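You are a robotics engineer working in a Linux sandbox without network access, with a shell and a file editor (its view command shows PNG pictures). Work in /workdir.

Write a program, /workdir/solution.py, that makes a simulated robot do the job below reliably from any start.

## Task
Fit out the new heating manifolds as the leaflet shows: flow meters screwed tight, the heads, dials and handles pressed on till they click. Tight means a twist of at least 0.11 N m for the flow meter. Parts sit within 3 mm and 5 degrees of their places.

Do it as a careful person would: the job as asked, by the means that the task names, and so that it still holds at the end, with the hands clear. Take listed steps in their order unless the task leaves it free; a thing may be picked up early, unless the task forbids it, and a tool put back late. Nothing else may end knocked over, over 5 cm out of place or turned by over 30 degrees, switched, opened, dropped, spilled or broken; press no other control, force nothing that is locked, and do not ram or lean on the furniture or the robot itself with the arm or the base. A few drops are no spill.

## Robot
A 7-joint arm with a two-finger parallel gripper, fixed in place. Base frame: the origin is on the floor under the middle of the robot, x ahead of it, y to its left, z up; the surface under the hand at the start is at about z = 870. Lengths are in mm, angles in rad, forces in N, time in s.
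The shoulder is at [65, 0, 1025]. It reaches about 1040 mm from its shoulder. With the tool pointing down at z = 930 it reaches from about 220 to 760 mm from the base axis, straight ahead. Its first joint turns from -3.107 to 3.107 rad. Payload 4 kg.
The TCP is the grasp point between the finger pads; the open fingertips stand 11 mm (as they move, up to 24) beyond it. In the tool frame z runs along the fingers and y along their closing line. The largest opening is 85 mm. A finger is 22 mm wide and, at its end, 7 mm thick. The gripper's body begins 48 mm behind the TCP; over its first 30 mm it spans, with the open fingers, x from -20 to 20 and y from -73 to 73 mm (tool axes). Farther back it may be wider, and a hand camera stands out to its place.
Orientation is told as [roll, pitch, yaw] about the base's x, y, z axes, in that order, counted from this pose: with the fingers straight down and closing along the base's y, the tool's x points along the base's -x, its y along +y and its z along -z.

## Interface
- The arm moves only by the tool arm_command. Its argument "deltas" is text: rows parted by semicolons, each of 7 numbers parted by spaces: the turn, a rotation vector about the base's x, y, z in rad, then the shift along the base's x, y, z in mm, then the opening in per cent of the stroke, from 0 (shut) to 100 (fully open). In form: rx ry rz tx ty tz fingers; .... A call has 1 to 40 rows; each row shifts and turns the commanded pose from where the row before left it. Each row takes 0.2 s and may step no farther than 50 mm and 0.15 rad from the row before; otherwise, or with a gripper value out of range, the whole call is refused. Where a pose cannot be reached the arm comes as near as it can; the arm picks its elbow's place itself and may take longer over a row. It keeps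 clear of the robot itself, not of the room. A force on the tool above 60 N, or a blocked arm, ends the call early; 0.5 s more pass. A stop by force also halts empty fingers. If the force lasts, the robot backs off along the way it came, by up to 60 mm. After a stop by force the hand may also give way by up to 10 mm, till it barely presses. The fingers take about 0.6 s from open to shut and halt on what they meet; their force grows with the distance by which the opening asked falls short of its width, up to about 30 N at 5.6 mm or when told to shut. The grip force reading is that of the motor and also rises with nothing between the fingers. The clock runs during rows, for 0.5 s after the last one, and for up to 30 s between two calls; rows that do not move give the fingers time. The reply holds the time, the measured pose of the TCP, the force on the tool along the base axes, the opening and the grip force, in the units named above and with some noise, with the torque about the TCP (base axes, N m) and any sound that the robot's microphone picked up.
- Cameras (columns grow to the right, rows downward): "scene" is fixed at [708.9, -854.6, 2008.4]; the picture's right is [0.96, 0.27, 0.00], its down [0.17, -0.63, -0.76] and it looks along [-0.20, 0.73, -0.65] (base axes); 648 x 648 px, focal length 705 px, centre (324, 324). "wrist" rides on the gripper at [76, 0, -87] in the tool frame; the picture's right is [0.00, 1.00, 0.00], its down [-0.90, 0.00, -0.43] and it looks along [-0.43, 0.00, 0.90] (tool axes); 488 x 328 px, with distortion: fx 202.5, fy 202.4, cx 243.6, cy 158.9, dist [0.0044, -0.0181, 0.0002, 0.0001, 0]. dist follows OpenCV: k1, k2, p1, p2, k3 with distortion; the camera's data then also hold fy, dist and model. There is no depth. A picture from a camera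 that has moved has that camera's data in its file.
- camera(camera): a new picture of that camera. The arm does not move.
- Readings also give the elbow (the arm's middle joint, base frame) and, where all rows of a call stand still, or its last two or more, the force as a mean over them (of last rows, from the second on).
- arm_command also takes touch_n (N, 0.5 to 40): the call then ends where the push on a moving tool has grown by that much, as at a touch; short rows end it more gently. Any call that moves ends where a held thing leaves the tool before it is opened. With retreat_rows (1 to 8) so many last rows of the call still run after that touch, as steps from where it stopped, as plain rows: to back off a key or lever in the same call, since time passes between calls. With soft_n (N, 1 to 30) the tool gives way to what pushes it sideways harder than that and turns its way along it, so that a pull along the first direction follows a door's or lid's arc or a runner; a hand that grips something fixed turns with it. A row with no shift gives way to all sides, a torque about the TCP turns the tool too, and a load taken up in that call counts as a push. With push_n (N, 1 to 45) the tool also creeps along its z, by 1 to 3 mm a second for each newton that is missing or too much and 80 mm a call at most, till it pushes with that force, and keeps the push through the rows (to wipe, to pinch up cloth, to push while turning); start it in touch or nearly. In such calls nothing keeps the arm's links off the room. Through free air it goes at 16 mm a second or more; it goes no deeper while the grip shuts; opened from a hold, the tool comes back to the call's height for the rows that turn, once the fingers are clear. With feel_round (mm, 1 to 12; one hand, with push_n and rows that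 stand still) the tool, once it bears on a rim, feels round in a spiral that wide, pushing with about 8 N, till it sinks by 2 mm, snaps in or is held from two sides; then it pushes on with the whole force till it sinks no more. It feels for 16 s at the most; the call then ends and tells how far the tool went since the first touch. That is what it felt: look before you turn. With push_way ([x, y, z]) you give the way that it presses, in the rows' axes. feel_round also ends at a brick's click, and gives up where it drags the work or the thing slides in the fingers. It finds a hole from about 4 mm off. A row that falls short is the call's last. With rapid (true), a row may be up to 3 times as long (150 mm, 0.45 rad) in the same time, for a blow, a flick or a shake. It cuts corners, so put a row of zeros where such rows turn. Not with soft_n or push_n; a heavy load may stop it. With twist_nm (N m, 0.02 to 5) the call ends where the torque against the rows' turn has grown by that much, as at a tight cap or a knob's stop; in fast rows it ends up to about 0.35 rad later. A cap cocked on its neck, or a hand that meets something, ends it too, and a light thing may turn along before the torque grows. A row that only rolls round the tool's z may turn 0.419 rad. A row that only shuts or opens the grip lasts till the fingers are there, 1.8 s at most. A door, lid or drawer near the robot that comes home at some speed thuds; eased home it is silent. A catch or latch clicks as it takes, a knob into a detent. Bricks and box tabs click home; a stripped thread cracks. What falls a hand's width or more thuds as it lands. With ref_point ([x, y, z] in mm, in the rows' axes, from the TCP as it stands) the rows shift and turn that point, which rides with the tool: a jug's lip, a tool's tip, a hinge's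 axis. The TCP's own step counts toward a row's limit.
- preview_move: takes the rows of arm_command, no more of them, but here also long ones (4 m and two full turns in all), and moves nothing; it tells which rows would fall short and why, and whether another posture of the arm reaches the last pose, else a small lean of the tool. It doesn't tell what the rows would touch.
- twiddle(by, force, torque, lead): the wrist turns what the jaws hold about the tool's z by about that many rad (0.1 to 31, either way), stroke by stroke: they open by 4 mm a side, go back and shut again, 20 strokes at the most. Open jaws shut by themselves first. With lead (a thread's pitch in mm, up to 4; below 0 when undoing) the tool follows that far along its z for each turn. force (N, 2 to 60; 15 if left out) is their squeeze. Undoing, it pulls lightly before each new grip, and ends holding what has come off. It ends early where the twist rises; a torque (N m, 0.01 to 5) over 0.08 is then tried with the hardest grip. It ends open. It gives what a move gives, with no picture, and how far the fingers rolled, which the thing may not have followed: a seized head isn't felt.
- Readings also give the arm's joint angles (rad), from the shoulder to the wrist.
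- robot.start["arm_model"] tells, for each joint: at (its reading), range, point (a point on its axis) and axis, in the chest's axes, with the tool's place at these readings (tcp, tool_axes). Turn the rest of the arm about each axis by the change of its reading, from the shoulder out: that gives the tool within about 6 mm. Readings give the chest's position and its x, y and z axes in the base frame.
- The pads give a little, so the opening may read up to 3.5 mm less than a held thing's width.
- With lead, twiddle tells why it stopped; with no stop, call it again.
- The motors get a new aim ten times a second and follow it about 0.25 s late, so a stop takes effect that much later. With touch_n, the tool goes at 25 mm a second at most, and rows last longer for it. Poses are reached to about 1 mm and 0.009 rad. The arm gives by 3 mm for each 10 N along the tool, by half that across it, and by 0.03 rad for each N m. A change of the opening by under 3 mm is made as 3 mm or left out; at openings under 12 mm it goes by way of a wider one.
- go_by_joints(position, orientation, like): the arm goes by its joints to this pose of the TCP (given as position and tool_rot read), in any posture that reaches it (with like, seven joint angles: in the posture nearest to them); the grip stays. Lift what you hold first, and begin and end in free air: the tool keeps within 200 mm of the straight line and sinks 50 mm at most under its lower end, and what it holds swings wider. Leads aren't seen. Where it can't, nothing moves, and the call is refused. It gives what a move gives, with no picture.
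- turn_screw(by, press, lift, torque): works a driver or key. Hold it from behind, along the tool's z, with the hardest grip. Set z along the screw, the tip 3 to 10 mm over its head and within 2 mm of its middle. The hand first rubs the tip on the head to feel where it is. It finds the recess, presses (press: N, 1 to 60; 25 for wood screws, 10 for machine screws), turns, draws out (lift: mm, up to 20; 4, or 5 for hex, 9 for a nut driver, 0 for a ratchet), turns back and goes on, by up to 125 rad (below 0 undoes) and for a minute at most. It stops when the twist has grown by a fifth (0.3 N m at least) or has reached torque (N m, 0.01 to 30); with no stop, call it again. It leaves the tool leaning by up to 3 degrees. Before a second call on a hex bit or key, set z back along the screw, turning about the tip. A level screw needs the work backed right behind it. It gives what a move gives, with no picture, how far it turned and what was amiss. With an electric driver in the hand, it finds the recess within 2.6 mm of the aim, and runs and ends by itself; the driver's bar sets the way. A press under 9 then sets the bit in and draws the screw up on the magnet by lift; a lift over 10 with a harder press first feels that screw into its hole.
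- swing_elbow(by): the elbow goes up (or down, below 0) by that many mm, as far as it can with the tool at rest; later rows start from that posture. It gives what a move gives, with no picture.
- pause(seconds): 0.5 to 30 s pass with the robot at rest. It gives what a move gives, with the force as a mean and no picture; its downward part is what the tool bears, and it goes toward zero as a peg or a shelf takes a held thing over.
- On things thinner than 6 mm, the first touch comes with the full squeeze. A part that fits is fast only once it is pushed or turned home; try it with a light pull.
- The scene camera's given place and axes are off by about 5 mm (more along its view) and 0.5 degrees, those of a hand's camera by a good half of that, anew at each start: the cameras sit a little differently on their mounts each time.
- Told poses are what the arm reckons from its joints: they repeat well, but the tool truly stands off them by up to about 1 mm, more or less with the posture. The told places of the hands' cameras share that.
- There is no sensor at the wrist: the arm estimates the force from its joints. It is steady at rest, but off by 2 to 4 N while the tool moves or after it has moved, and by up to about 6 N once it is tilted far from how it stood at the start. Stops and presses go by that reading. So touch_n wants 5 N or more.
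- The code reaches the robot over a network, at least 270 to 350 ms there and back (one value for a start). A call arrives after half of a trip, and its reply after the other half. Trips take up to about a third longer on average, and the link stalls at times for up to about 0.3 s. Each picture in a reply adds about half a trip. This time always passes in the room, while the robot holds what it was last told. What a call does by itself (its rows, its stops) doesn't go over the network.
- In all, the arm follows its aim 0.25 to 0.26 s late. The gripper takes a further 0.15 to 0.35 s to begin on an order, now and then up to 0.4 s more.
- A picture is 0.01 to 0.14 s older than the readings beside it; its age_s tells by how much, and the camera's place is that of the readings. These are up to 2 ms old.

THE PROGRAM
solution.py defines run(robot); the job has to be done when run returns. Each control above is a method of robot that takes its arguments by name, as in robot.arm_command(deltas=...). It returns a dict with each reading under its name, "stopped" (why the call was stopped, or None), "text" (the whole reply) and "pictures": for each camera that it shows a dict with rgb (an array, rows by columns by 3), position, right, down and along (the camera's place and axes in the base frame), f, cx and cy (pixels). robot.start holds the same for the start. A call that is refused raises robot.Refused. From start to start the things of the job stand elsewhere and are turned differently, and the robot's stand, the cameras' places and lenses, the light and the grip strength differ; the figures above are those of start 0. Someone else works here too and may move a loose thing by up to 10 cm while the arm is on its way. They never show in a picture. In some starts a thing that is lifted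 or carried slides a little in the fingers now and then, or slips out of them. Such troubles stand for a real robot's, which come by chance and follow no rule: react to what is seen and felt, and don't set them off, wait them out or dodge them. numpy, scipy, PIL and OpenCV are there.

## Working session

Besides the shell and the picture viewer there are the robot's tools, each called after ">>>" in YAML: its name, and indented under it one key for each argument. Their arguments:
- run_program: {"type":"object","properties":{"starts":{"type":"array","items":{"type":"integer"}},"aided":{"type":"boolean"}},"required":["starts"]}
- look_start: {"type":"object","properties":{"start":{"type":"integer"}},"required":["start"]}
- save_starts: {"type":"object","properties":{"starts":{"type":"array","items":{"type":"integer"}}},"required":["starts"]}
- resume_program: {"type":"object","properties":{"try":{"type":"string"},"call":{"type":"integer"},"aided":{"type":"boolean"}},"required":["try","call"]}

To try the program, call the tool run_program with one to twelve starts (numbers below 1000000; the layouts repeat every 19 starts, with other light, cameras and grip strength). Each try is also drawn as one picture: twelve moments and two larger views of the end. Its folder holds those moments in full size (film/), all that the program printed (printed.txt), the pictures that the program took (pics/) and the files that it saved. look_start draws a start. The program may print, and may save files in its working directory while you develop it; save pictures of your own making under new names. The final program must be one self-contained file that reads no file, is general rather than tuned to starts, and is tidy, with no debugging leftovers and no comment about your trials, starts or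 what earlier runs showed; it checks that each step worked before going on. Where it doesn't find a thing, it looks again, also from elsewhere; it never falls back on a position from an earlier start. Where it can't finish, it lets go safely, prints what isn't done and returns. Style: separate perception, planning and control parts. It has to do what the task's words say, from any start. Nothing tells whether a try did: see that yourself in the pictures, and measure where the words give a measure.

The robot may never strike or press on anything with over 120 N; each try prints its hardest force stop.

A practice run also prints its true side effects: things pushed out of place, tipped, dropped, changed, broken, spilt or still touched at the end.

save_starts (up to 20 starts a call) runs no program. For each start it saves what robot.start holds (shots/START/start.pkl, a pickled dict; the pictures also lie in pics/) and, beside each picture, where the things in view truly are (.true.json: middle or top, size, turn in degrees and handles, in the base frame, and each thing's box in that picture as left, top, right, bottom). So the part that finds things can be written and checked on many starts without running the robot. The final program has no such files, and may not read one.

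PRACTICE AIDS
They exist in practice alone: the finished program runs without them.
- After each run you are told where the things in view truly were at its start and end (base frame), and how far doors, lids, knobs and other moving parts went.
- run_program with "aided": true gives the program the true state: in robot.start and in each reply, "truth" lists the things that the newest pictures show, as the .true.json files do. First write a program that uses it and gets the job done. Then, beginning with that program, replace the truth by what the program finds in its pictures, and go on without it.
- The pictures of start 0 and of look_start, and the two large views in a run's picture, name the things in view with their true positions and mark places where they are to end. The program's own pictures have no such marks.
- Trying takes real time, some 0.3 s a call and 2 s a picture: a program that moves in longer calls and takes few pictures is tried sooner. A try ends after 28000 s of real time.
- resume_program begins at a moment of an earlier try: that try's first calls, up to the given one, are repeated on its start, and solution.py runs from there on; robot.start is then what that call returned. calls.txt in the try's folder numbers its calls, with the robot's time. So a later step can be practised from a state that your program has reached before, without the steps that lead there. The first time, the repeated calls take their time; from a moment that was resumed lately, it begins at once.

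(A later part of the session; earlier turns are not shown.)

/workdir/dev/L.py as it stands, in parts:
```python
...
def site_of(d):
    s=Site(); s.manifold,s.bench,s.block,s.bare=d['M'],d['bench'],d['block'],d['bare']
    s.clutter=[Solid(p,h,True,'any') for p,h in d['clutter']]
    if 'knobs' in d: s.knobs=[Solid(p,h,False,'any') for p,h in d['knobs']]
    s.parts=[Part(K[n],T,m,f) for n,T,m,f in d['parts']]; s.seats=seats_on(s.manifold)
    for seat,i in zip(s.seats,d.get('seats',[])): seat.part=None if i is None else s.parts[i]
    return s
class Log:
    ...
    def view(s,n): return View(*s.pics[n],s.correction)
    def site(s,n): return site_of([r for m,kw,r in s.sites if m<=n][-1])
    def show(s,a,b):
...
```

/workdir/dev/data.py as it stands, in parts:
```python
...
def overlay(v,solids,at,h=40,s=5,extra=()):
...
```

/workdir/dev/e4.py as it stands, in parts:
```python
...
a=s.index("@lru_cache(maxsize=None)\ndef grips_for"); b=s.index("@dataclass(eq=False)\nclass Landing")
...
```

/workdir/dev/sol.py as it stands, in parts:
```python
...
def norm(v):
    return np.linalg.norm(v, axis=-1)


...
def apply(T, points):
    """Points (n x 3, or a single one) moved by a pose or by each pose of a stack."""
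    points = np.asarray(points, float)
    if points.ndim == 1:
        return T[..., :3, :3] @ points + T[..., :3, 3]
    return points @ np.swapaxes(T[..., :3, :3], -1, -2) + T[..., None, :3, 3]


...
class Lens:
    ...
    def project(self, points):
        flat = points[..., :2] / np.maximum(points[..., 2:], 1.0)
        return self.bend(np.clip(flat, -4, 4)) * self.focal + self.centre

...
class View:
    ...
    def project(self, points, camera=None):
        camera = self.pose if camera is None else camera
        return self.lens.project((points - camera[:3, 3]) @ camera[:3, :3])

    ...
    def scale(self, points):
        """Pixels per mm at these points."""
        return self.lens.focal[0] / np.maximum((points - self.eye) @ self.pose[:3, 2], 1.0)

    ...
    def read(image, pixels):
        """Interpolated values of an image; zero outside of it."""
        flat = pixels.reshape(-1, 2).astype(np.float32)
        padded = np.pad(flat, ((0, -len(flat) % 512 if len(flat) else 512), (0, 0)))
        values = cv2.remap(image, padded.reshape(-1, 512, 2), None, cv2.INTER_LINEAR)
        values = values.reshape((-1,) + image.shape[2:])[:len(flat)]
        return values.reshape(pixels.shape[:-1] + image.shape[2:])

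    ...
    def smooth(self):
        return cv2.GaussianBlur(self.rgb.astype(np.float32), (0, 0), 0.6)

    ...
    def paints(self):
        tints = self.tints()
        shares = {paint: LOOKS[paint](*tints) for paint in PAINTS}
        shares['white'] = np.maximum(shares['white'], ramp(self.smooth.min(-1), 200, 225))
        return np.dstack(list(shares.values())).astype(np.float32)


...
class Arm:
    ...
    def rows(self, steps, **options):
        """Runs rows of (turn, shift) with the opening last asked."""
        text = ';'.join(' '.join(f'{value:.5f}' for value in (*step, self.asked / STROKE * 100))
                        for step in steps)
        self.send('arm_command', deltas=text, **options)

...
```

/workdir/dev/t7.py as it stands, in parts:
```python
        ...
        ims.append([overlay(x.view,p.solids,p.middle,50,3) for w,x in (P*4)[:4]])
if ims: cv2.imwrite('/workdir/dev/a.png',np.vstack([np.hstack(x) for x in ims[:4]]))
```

```bash
cd /workdir/runs; cut -c1-170 021_start38/trace.txt | grep -v "reach \|lowered\|inhand same" | sed -n 91,190p | grep -v "press_on True\|seat .* True\|screw_in True" | head -70; grep "meter\[-[0-9],-1\|SHOVE" 017_start14/trace.txt 014_start14/trace.txt| cut -c1-200 | head
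```

```text
914 1989s   FELT  
916 1992s   press_on False 26.7  
919 1995s   TROUBLE in advance Miss the valve head did not go on at [36, -179, 144] ['fit']
919 1995s   PUT ASIDE
919 1995s   REPLAN flat [140, -399, 0]
933 2021s plan head[139,-400,25] t0 m0.55  c0.2 w40/56 sl0 lean0 -> fit0 [42, -183] 0.4s
951 2072s   FELT  
953 2075s   press_on False 26.9  
960 2100s   FELT  
962 2104s   press_on False 26.8  
965 2107s   TROUBLE in advance Miss the valve head did not go on at [36, -179, 144] ['fit']
965 2107s   PUT ASIDE
965 2107s   REPLAN flat [100, -479, 0]
978 2129s plan head[99,-479,25] t0 m0.56  c0.2 w40/56 sl0 lean0 -> fit0 [42, -183] 0.4s
999 2194s   FELT  
1001 2197s   press_on False 26.7  
1008 2222s   FELT  
1010 2226s   press_on False 26.6  
1013 2229s   TROUBLE in advance Miss the valve head did not go on at [35, -180, 143] ['fit']
1013 2229s   PUT ASIDE
1013 2229s   REPLAN flat [-60, -539, 0]
1027 2255s plan head[-60,-540,25] t0 m0.64  c0.2 w40/56 sl0 lean0 -> fit0 [42, -183] 0.5s
1045 2306s   FELT  
1047 2310s   press_on False 26.8  
1054 2335s   FELT  
1056 2338s   press_on False 26.9  
1059 2341s   TROUBLE in advance Miss the valve head did not go on at [35, -179, 143] ['fit']
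1059 2341s   PUT ASIDE
1059 2341s   REPLAN flat [160, -260, 0]
1074 2369s   TROUBLE in advance Trouble the valve head is not where it was at [155, 371, 126] []
1082 2382s plan head[206,-154,20] t90 m0.83  c26.3 w40/56 sl105 lean25 -> flat90 [42, -437] 8.0s
1082 2382s   SHOVE None 0.5s
1098 2426s   inhand MOVED [-0.2  0.6  0.1] [ 0. 15.  1.] 
1098 2426s   REPLAN flat [42, -437, 20]
1113 2452s plan head[63,-423,20] t90 m0.83  c6.5 w40/56 sl75 lean15 -> flat0 [-60, -539] 2.3s
1138 2504s plan head[-61,-539,25] t0 m0.71  c0.2 w40/56 sl0 lean0 -> fit0 [42, -183] 0.4s
1164 2554s plan meter[151,127,14] t99 m0.90  c12.8 w17/33 sl105 lean6 -> flat98 [77, -403] 0.7s
1188 2607s plan meter[56,-418,14] t99 m0.90  c8.3 w27/43 sl45 lean54 -> hole0 [17, 167] 0.8s
1211 2657s plan meter[16,168,36] t0 m0.90  c0.5 w27/43 sl0 lean0 -> fit0 [-42, -58] 0.5s
1240 2810s plan meter[-68,-415,14] t98 m0.84  c8.2 w27/43 sl45 lean53 -> hole0 [17, 167] 0.9s
1264 2864s plan meter[16,167,36] t0 m0.88  c0.5 w27/43 sl0 lean0 -> fit0 [-42, -108] 0.4s
1295 3022s plan meter[126,165,14] t99 m0.88  c9.4 w27/43 sl60 lean39 -> hole0 [17, 227] 0.9s
1306 3045s   TROUBLE in advance Slip the part slipped out of the fingers at [126, 179, 83] ['carry', 'approach']
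1311 3053s   ROUND flow meter  meter[5,81,27] t99 m0.92; meter[129,169,14] t98 m0.91
1313 3055s plan meter[128,169,14] t99 m0.86  c10.2 w27/43 sl75 lean24 -> flat0 [-60, -419] 1.4s
1336 3104s plan meter[-60,-420,24] t0 m0.89  c0.2 w27/43 sl0 lean0 -> fit0 [-42, -158] 0.4s
1370 3275s plan meter[4,81,27] t98 m0.86  c25.5 w27/43 sl105 lean12 -> flat98 [23, -436] 7.1s
1382 3304s   TROUBLE in advance Trouble the flow meter could not be lifted at [4, 92, 89] ['take']
1389 3317s plan meter[4,81,27] t99 m0.80  c25.6 w27/43 sl90 lean22 -> flat98 [23, -436] 6.8s
1401 3347s   TROUBLE in advance Trouble the flow meter could not be lifted at [-5, 57, 89] ['take']
1407 3358s plan meter[3,80,27] t98 m0.78  c24.4 w27/43 sl90 lean22 -> flat98 [23, -436] 7.2s
1419 3389s   TROUBLE in advance Trouble the flow meter could not be lifted at [-6, 58, 88] ['take']
1427 3405s plan meter[4,81,29] t100 m0.85  c23.5 w27/43 sl90 lean22 -> flat98 [23, -436] 10.1s
1439 3437s   TROUBLE in advance Trouble the flow meter could not be lifted at [-7, 101, 88] ['take']
1445 3447s plan meter[4,80,29] t100 m0.81  c22.7 w27/43 sl90 lean22 -> flat98 [23, -436] 11.0s
1459 3489s   TROUBLE in advance Trouble the flow meter could not be lifted at [-8, 102, 88] ['take']
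1466 3501s plan meter[4,80,29] t102 m0.90  c22.6 w27/43 sl105 lean29 -> flat98 [23, -436] 9.8s
1478 3531s   TROUBLE in advance Trouble the flow meter could not be lifted at [8, 113, 88] ['take']
1485 3543s plan meter[5,80,31] t104 m0.90  c20.5 w27/43 sl90 lean14 -> flat98 [23, -436] 11.0s
1497 3575s   TROUBLE in advance Trouble the flow meter could not be lifted at [-9, 79, 92] ['take']
1504 3587s plan meter[4,80,32] t105 m0.89  c20.6 w27/43 sl90 lean15 -> flat98 [23, -436] 11.4s
1518 3628s   TROUBLE in advance Trouble the flow meter could not be lifted at [-10, 78, 92] ['take']
1525 3641s plan meter[4,79,31] t106 m0.85  c22.6 w27/43 sl90 lean26 -> flat98 [23, -436] 11.2s
1530 3662s   TROUBLE in advance Trouble the flow meter is not where it was at [-9, 57, 87] ['take', 'reach_for']
1536 3674s plan meter[4,79,31] t107 m0.89  c22.1 w27/43 sl90 lean26 -> flat98 [23, -436] 11.2s
1549 3711s   TROUBLE in advance Trouble the flow meter could not be lifted at [-9, 57, 88] ['take']
1556 3726s plan meter[4,80,32] t107 m0.90  c20.4 w27/43 sl120 lean30 -> flat98 [23, -436] 9.6s
1568 3757s   TROUBLE in advance Trouble the flow meter could not be lifted at [12, 109, 88] ['take']
1574 3768s plan meter[4,79,33] t111 m0.85  c18.3 w27/43 sl120 lean13 -> flat98 [23, -436] 4.5s
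1586 3796s   TROUBLE in advance Trouble the flow meter could not be lifted at [11, 70, 92] ['take']
017_start14/trace.txt:120 270s plan meter[-8,-154,27] t98 m0.76 TRUE[-0.8,-0.4,-0.9] t99 c21.7 w66/82 sl90 lean13 -> flat98 [120, -383] 0.9s
017_start14/trace.txt:126 278s plan meter[-8,-154,27] t98 m0.77 TRUE[-0.7,-0.4,-0.9] t99 c21.6 w66/71 sl90 lean13 -> flat98 [120, -383] 1.2s
```

```bash
cd /workdir/dev; export OMP_NUM_THREADS=1; cat > x11.py <<'E'
from L import *
# crops round a point (M frame) in the pictures between two calls
L=Log(sys.argv[1]); a,b=eval(sys.argv[2]); h=int(sys.argv[4]) if len(sys.argv)>4 else 50; ims=[]
M=L.sites[0][2]['M']; at=apply(M,eval(sys.argv[3])); s=max(1,180//h)
for n in [k for k in L.pics if a<=k<=b]:
    v=L.view(n); px=v.project(at)
    if not(10<px[0]<478 and 10<px[1]<318) or v.scale(at)<float(os.environ.get('MINS',0.6)) or v.read(v.open_sight,px[None])[0]<1: continue
    later=[r for m,kw,r in L.sites if m>=n]; site=site_of(later[0] if later else L.sites[-1][2])
    im=overlay(v,[x for p in site.loose if norm(p.middle-at)<70 for x in p.solids] if os.environ.get('OV','1')=='1' else [],at,h,s); cv2.putText(im,str(n),(5,22),0,0.7,(0,255,255),2); ims.append(im)
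print(len(ims)); ims=[ims[int(i)] for i in np.linspace(0,len(ims)-1,min(len(ims),int(os.environ.get('N',12))))]
while len(ims)%4: ims.append(ims[0]*0)
cv2.imwrite('/workdir/dev/a.png',np.vstack([np.hstack(ims[i:i+4]) for i in range(0,len(ims),4)]))
E
OV=0 N=16 python x11.py 21_38 "193,480" "(88,22,15)" 45
```

```text
38
```

View /workdir/dev/a.png

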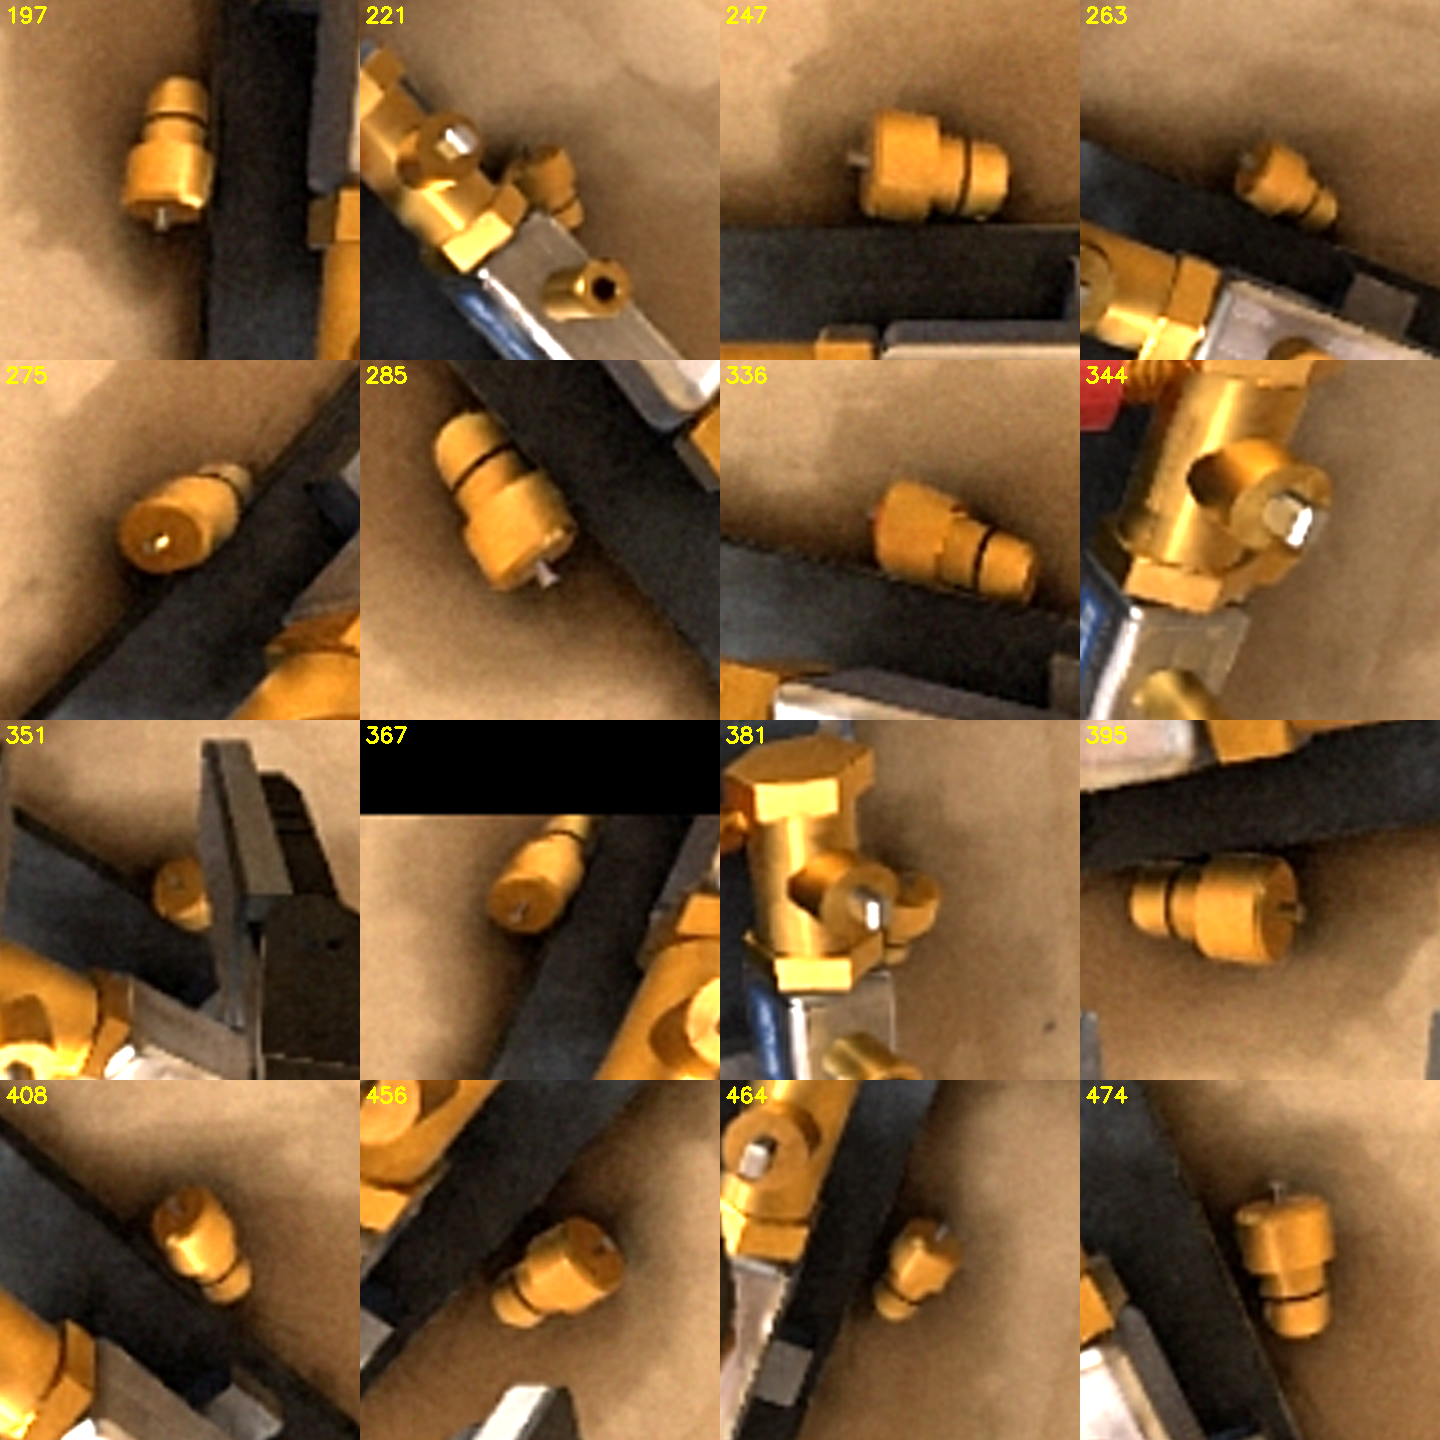

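```bash
cd /workdir/dev; export OMP_NUM_THREADS=1; python - <<'E'
from L import *
L=Log('21_38'); rows=[]
for n in (197,247,453,456):
    v=L.view(n); b=np.uint8(255*v.paints[...,3])
    rows.append(np.hstack([v.rgb[...,::-1],np.dstack([b]*3)])); cv2.putText(rows[-1],str(n),(5,22),0,0.7,(0,255,255),2)
    print(n,np.median(v.smooth.reshape(-1,3),0))
cv2.imwrite('/workdir/dev/a.png',np.vstack(rows))
E
```

```text
197 [79.369125 59.444427 42.82122 ]
247 [65.34172  48.22078  30.200363]
453 [95.13054  74.6029   54.896687]
456 [70.897    51.00708  36.652885]
```

View /workdir/dev/a.png

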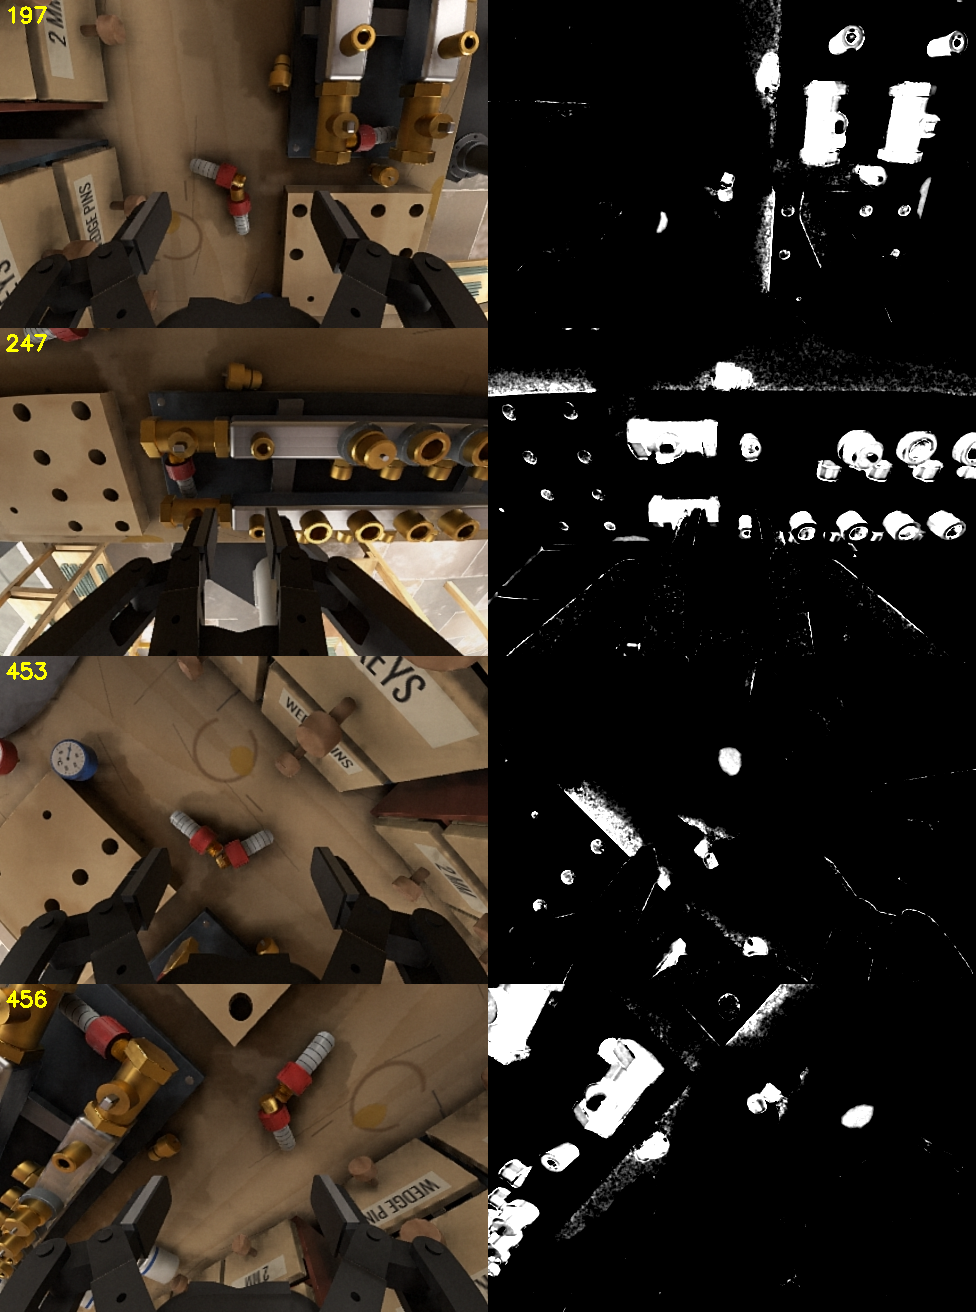

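```bash
cd /workdir/dev; export OMP_NUM_THREADS=1; python - <<'E'
from L import *
L=Log('21_38'); L.show(205,221); rows=[]
ns=[n for n in L.pics if 209<=n<=227]+[n for n in L.pics if 533<=n<=548]; print(ns)
for n in ns[:9]:
    v=L.view(n); im=np.uint8(np.clip(v.rgb[...,::-1]*1.6,0,255)); cv2.putText(im,str(n),(5,22),0,0.7,(0,255,255),2); rows.append(im)
while len(rows)%3: rows.append(rows[0]*0)
cv2.imwrite('/workdir/dev/a.png',np.vstack([np.hstack(rows[i:i+3]) for i in range(0,len(rows),3)]))
E
```

```text
205 arm_co {} [-30.3 123.3  85.8] z [-0.  0. -1.] F [0.0, 1.0, 1.1] w 38.0 {"joints allow a turn about the tool's z of": [0.524, -6.283]}
206 arm_co {'touch_n': 8.0} [-31.3 124.5  42.2] z [ 0. -0. -1.] F [-0.2, 1.8, 0.1] w 38.0 {"joints allow a turn about the tool's z of": [0.698, -6.283]}
207 arm_co {} [-31.4 124.4  42.1] z [ 0. -0. -1.] F [-0.2, 1.7, 0.3] w 22.3 {"joints allow a turn about the tool's z of": [0.698, -6.283]}
208 arm_co {'touch_n': 18} [-31.1 123.9  87.9] z [ 0. -0. -1.] F [-0.1, 1.0, -3.3] w 22.3 {"joints allow a turn about the tool's z of": [0.524, -6.283]}
209 arm_co {} [-32.1 124.3 147.8] z [ 0. -0. -1.] F [0.1, 2.5, -2.8] w 0.0 {'stopped': 'stopped in row 2: the held thing left the tool; the commanded pose is now the measured one', "joints allow a turn about the tool's z of":
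210 arm_co {} [-32.2 124.4 147.7] z [ 0. -0. -1.] F [0.2, 2.5, -2.8] w 85.1 {"joints allow a turn about the tool's z of": [0.524, -6.283], 'heard': 'thud'}
211 pause {'seconds': 2} [-32.2 124.4 147.7] z [ 0. -0. -1.] F [0.1, 2.5, -2.8] w 85.1 {}
212 go_by_ {} [-62.3 126.  139.7] z [ 0.11 -0.05 -0.99] F [0.1, 1.6, -1.2] w 85.1 {}
213 go_by_ {} [-90.  123.6 139.7] z [ 0.19 -0.   -0.98] F [1.1, 0.6, -0.9] w 85.1 {}
214 camera 
215 go_by_ {} [-74.4 141.7 151.4] z [ 0.22 -0.   -0.98] F [-0.5, 0.0, -1.1] w 85.1 {}
216 go_by_ {} [-59.9 159.9 164.5] z [ 0.25 -0.   -0.97] F [1.4, -0.5, -0.8] w 85.1 {}
217 camera 
218 go_by_ {} [-68.1  72.8 177.7] z [ 0.07  0.36 -0.93] F [1.1, 1.4, -3.3] w 85.1 {}
219 camera 
220 go_by_ {} [-113.8   72.4  203.6] z [ 0.34  0.19 -0.92] F [1.0, -0.1, -1.5] w 85.1 {}
221 camera 
[214, 217, 219, 221, 227, 536, 538, 540, 542, 545, 548]
```

View /workdir/dev/a.png

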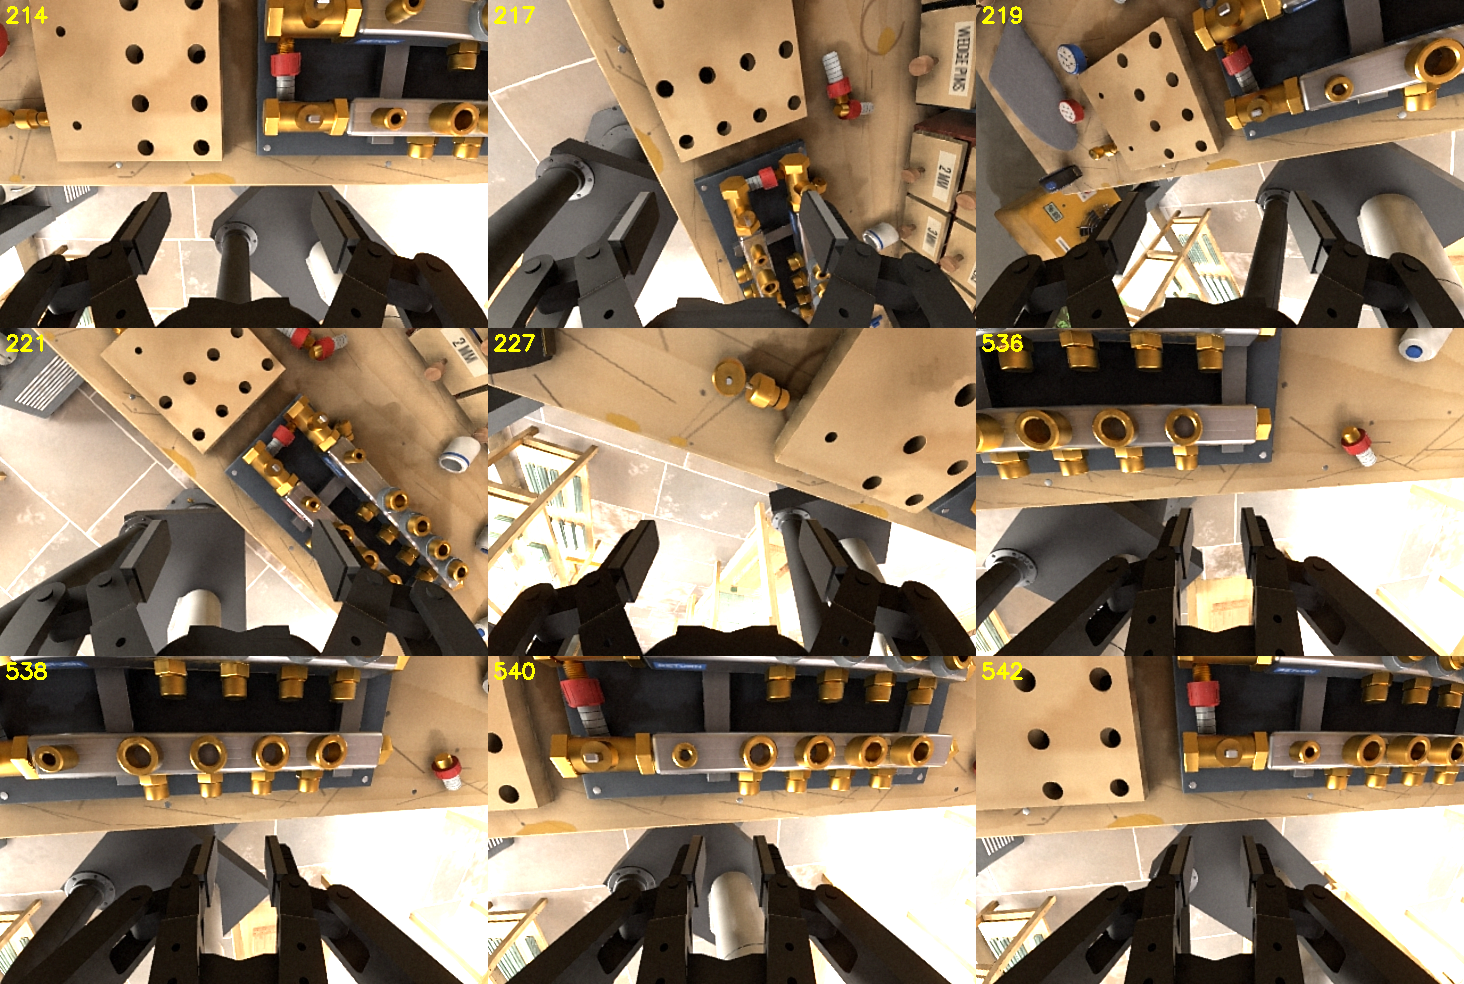

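```bash
cd /workdir/runs; for d in 01[4-9]_* 02*_*; do [ -f $d/trace.txt ] && awk -v d=$d '/ plan /{p=$4; l=$0; sub(/.*-> /,"",l)} /Slip/{s=$0; sub(/.* at /,"",s); printf "%s %s %s from %s to %s at %s\n", d,$1,$2,p,l,s; getline; if ($0 ~ /ROUND/) print "      " substr($0,1,190)}' $d/trace.txt; done | cut -c1-200; grep -c " plan " 01[7-9]_*/trace.txt 02*_*/trace.txt | awk -F: '{s+=$2;n++} END{print s,n}'
```

```text
014_start2 180 388s from insert[227,220,20] to fit0 [42, -233] 1.1s at [95, 50, 334] swing
      184 396s   ROUND valve insert  insert[203,74,11] t79 m0.75
014_start4 110 278s from insert[168,10,19] to fit0 [42, -83] 0.8s at [169, 9, 76] glide
      116 289s   ROUND valve insert  insert[5,392,19] t0 m0.73; insert[-107,328,19] t0 m0.67; insert[-98,234,11] t79 m0.59; insert[171,12,19] t0 m0.87
014_start4 468 1117s from meter[122,154,14] to hole0 [-75, 227] 0.7s at [84, 183, 143] swing
      472 1124s   ROUND flow meter  meter[159,-160,14] t98 m0.84; meter[188,170,14] t98 m0.94; meter[97,321,14] t98 m0.94
014_start4 531 1339s from meter[159,-160,14] to hole0 [-75, 227] 0.8s at [157, -150, 136] glide
      536 1347s   ROUND flow meter  meter[96,322,14] t98 m0.79; meter[150,-185,14] t98 m0.94
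017_start5 179 388s from insert[46,115,19] to fit0 [42, -233] 1.2s at [46, 124, 68] ['take', 'creep']
017_start5 329 702s from head[191,-343,19] to flat0 [158, -360] 2.1s at [187, -352, 87] ['carry', 'approach']
      336 715s   ROUND valve head  head[64,-405,19] t90 m0.77; head[243,-464,19] t90 m0.74; head[202,-328,19] t90 m0.82
017_start5 430 921s from head[64,-404,19] to flat0 [98, -420] 1.6s at [74, -410, 138] ['carry', 'approach']
      434 928s   ROUND valve head  head[243,-464,19] t90 m0.74; head[43,-332,19] t94 m0.51
017_start5 546 1153s from meter[-64,-618,13] to hole0 [-29, 227] 1.0s at [-76, -625, 68] ['take', 'creep']
      551 1161s   ROUND flow meter  meter[-109,201,14] t98 m0.78; meter[-62,-519,14] t98 m0.83; meter[130,332,14] t98 m0.82; meter[-66,-617,13] t98 m0.91
017_start5 564 1186s from meter[-66,-617,13] to hole0 [-29, 227] 1.0s at [6, -427, 174] ['carry', 'approach']
      570 1195s   ROUND flow meter  meter[-109,201,14] t98 m0.78; meter[130,332,14] t98 m0.82; meter[-62,-519,13] t98 m0.92; meter[131,-346,14] t98 m0.84
017_start5 629 1402s from meter[130,-346,13] to hole0 [-29, 227] 0.8s at [131, -332, 55] ['take', 'creep']
      634 1410s   ROUND flow meter  meter[130,332,14] t98 m0.82; meter[-109,201,13] t99 m0.73; meter[130,-349,14] t98 m0.87
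017_start5 747 1820s from meter[-108,201,14] to flat98 [130, -399] 1.3s at [109, -409, 138] ['carry', 'approach']
      751 1827s   ROUND flow meter  meter[140,-385,14] t98 m0.93
017_start5 1058 2557s from red to fit0 [-42, 65] 0.2s at [-2, -478, 132] ['carry', 'approach']
      1062 2564s   ROUND red handle  red handle[-30,-421,7] t90 m0.88
019_start10 187 414s from insert[135,36,18] to fit0 [42, -183] 0.3s at [91, -115, 163] ['carry', 'approach']
019_start10 282 599s from head[37,-371,18] to flat0 [58, -400] 1.8s at [27, -362, 138] ['carry', 'approach']
      287 608s   ROUND valve head  head[136,-154,19] t90 m0.60; head[-53,-461,19] t90 m0.76; head[81,-567,18] t90 m0.71; head[91,-529,18] t90 m0.90; head[111,-606,27] t170 m0.57
019_start10 492 1023s from head[56,-600,23] to fit0 [42, -233] 0.2s at [64, -274, 186] ['carry', 'approach']
      496 1030s   ROUND valve head  head[94,-245,18] t90 m0.88
019_start10 599 1227s from meter[20,-545,13] to hole0 [-76, 227] 0.3s at [31, -538, 53] ['take', 'creep']
      604 1236s   ROUND flow meter  meter[47,366,13] t98 m0.82; meter[-66,359,13] t98 m0.83; meter[138,-460,13] t98 m0.83; meter[16,-545,13] t98 m0.95
019_start8 671 1904s from meter[18,166,36] to fit0 [-42, -208] 0.3s at [-42, -208, 216] ['approach', 'travel']
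      675 1911s   ROUND flow meter  meter[-41,-207,92] t0 m0.95
020_start19 87 218s from meter[1,14,27] to flat98 [195, -76] 1.2s at [93, -19, 142] ['carry', 'approach']
      91 227s   ROUND flow meter  meter[134,166,14] t98 m0.92; meter[143,47,14] t98 m0.89; meter[-62,-520,14] t98 m0.87; meter[172,-46,14] t98 m0.95
020_start19 289 672s from head[54,-477,19] to flat0 [18, -400] 1.0s at [14, -360, 190] ['carry', 'approach']
      297 688s   ROUND valve head  head[207,-153,19] t90 m0.79; head[150,-448,19] t90 m0.82; head[-112,-338,19] t90 m0.66
020_start27 103 233s from meter[110,-15,14] to hole0 [63, 227] 0.9s at [124, 12, 52] ['take', 'creep']
      108 242s   ROUND flow meter  meter[63,366,14] t98 m0.88; meter[120,328,14] t99 m0.90; meter[99,-67,14] t101 m0.79; meter[115,-11,14] t99 m0.90
020_start27 327 698s from head[134,-514,20] to flat90 [152, -378] 1.8s at [115, -441, 194] ['carry', 'approach']
      331 705s   ROUND valve head  head[18,-477,20] t90 m0.77; head[23,-569,20] t90 m0.79; head[121,-528,29] t178 m0.71
020_start32 715 1841s from red to flat0 [20, -420] 0.2s at [25, -425, 135] ['carry', 'approach']
      722 1853s   ROUND red handle  red handle[109,-522,8] t90 m0.95
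020_start34 204 454s from head[-60,-380,25] to fit0 [42, -83] 0.3s at [-60, -380, 84] ['take', 'creep']
      209 462s   ROUND valve head  head[196,-157,20] t90 m0.94; head[3,-471,20] t90 m0.90; head[-29,-595,20] t90 m0.86; head[-61,-374,25] t0 m0.91
020_start34 766 1960s from red to flat0 [-40, -419] 0.8s at [170, -286, 127] ['carry', 'approach']
      771 1968s   ROUND red handle  red handle[186,-326,8] t90 m0.89
020_start34 790 2014s from red to flat0 [-60, -499] 0.2s at [-75, -509, 56] ['carry', 'approach']
      796 2025s   ROUND red handle  red handle[-59,-497,16] t0 m0.90
021_start38 193 472s from insert[161,108,20] to fit0 [42, -83] 0.9s at [132, 50, 154] ['carry', 'approach']
      197 479s   ROUND valve insert  insert[-43,362,11] t79 m0.74; insert[-42,392,20] t0 m0.81; insert[-31,124,20] t0 m0.91; insert[92,18,20] t0 m0.56
021_start38 209 502s from insert[-31,124,20] to fit0 [42, -83] 1.2s at [-32, 124, 148] ['carry', 'approach']
      221 530s   ROUND valve insert  insert[-43,362,11] t79 m0.74; insert[-42,392,20] t0 m0.81; insert[92,18,20] t0 m0.56; insert[78,30,24] t79 m0.63
021_start38 823 1747s from head[60,-419,25] to fit0 [42, -183] 0.4s at [64, -310, 178] ['carry', 'approach']
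021_start38 1306 3045s from meter[126,165,14] to hole0 [17, 227] 0.9s at [126, 179, 83] ['carry', 'approach']
      1311 3053s   ROUND flow meter  meter[5,81,27] t99 m0.92; meter[129,169,14] t98 m0.91
021_start38 1760 4246s from blue to flat0 [40, -419] 0.3s at [32, -425, 50] ['take', 'creep']
      1765 4255s   ROUND blue handle  blue handle[42,-414,8] t90 m0.95
021_start50 905 2202s from meter[19,-441,14] to hole0 [-75, 227] 0.5s at [115, -151, 442] ['carry', 'approach']
      910 2214s   ROUND flow meter  meter[242,-246,14] t99 m0.98
1357 32
```

```bash
cd /workdir/dev; export OMP_NUM_THREADS=1; python - <<'E'
from L import *
L=Log('21_38'); L.show(79,85); L.show(101,104)
E
N=8 python x11.py 21_38 "60,135" "(2,45,27)" 75; cp a.png b.png; N=4 python x11.py 21_52 "125,195" "(-8,-154,27)" 75; python -c "
import cv2,numpy as np
cv2.imwrite('/workdir/dev/a.png',np.vstack([cv2.imread('/workdir/dev/b.png'),cv2.imread('/workdir/dev/a.png')]))"
```

```text
79 camera 
80 arm_co {} [10.6 26.4 84.5] z [-0.33 -0.07 -0.94] F [-2.3, 1.0, -1.1] w 83.2 {"joints allow a turn about the tool's z of": [6.283, -1.222]}
81 arm_co {'touch_n': 8.0} [-4.1 22.8 42.5] z [-0.33 -0.07 -0.94] F [-1.2, 2.3, 0.2] w 83.2 {"joints allow a turn about the tool's z of": [6.283, -1.396]}
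82 arm_co {} [ 0.7 24.  50.1] z [-0.33 -0.06 -0.94] F [2.5, 7.3, 14.8] w 31.7 {"joints allow a turn about the tool's z of": [6.283, -1.396]}
83 arm_co {} [ 0.4 24.6 51.1] z [-0.33 -0.05 -0.94] F [-2.1, 1.2, -0.4] w 83.5 {"joints allow a turn about the tool's z of": [6.283, -1.222]}
84 arm_co {} [ 6.1 24.  76.2] z [-0.34 -0.09 -0.94] F [-2.0, 3.0, -4.5] w 83.5 {"joints allow a turn about the tool's z of": [6.283, -1.222]}
85 arm_co {} [  5.7  24.  126.2] z [-0.34 -0.09 -0.94] F [-0.2, 1.4, -2.6] w 83.5 {"joints allow a turn about the tool's z of": [6.283, -1.222]}
101 arm_co {} [ 2.2 51.5 54.7] z [ 0. -0. -1.] F [1.5, 0.8, 0.3] w 0.0 {"joints allow a turn about the tool's z of": [2.967, -4.712]}
102 arm_co {} [ 1.2 50.8 99.3] z [ 0. -0. -1.] F [0.2, 1.0, -2.0] w 0.0 {"joints allow a turn about the tool's z of": [2.793, -4.712]}
103 arm_co {} [  1.4  51.  129.1] z [ 0. -0. -1.] F [-1.4, 0.5, -2.6] w 0.0 {"joints allow a turn about the tool's z of": [2.793, -3.491]}
104 go_by_ {} [-56.6  80.1 133.6] z [ 0.19 -0.   -0.98] F [1.0, 0.3, -0.9] w 0.0 {}
10
16
```

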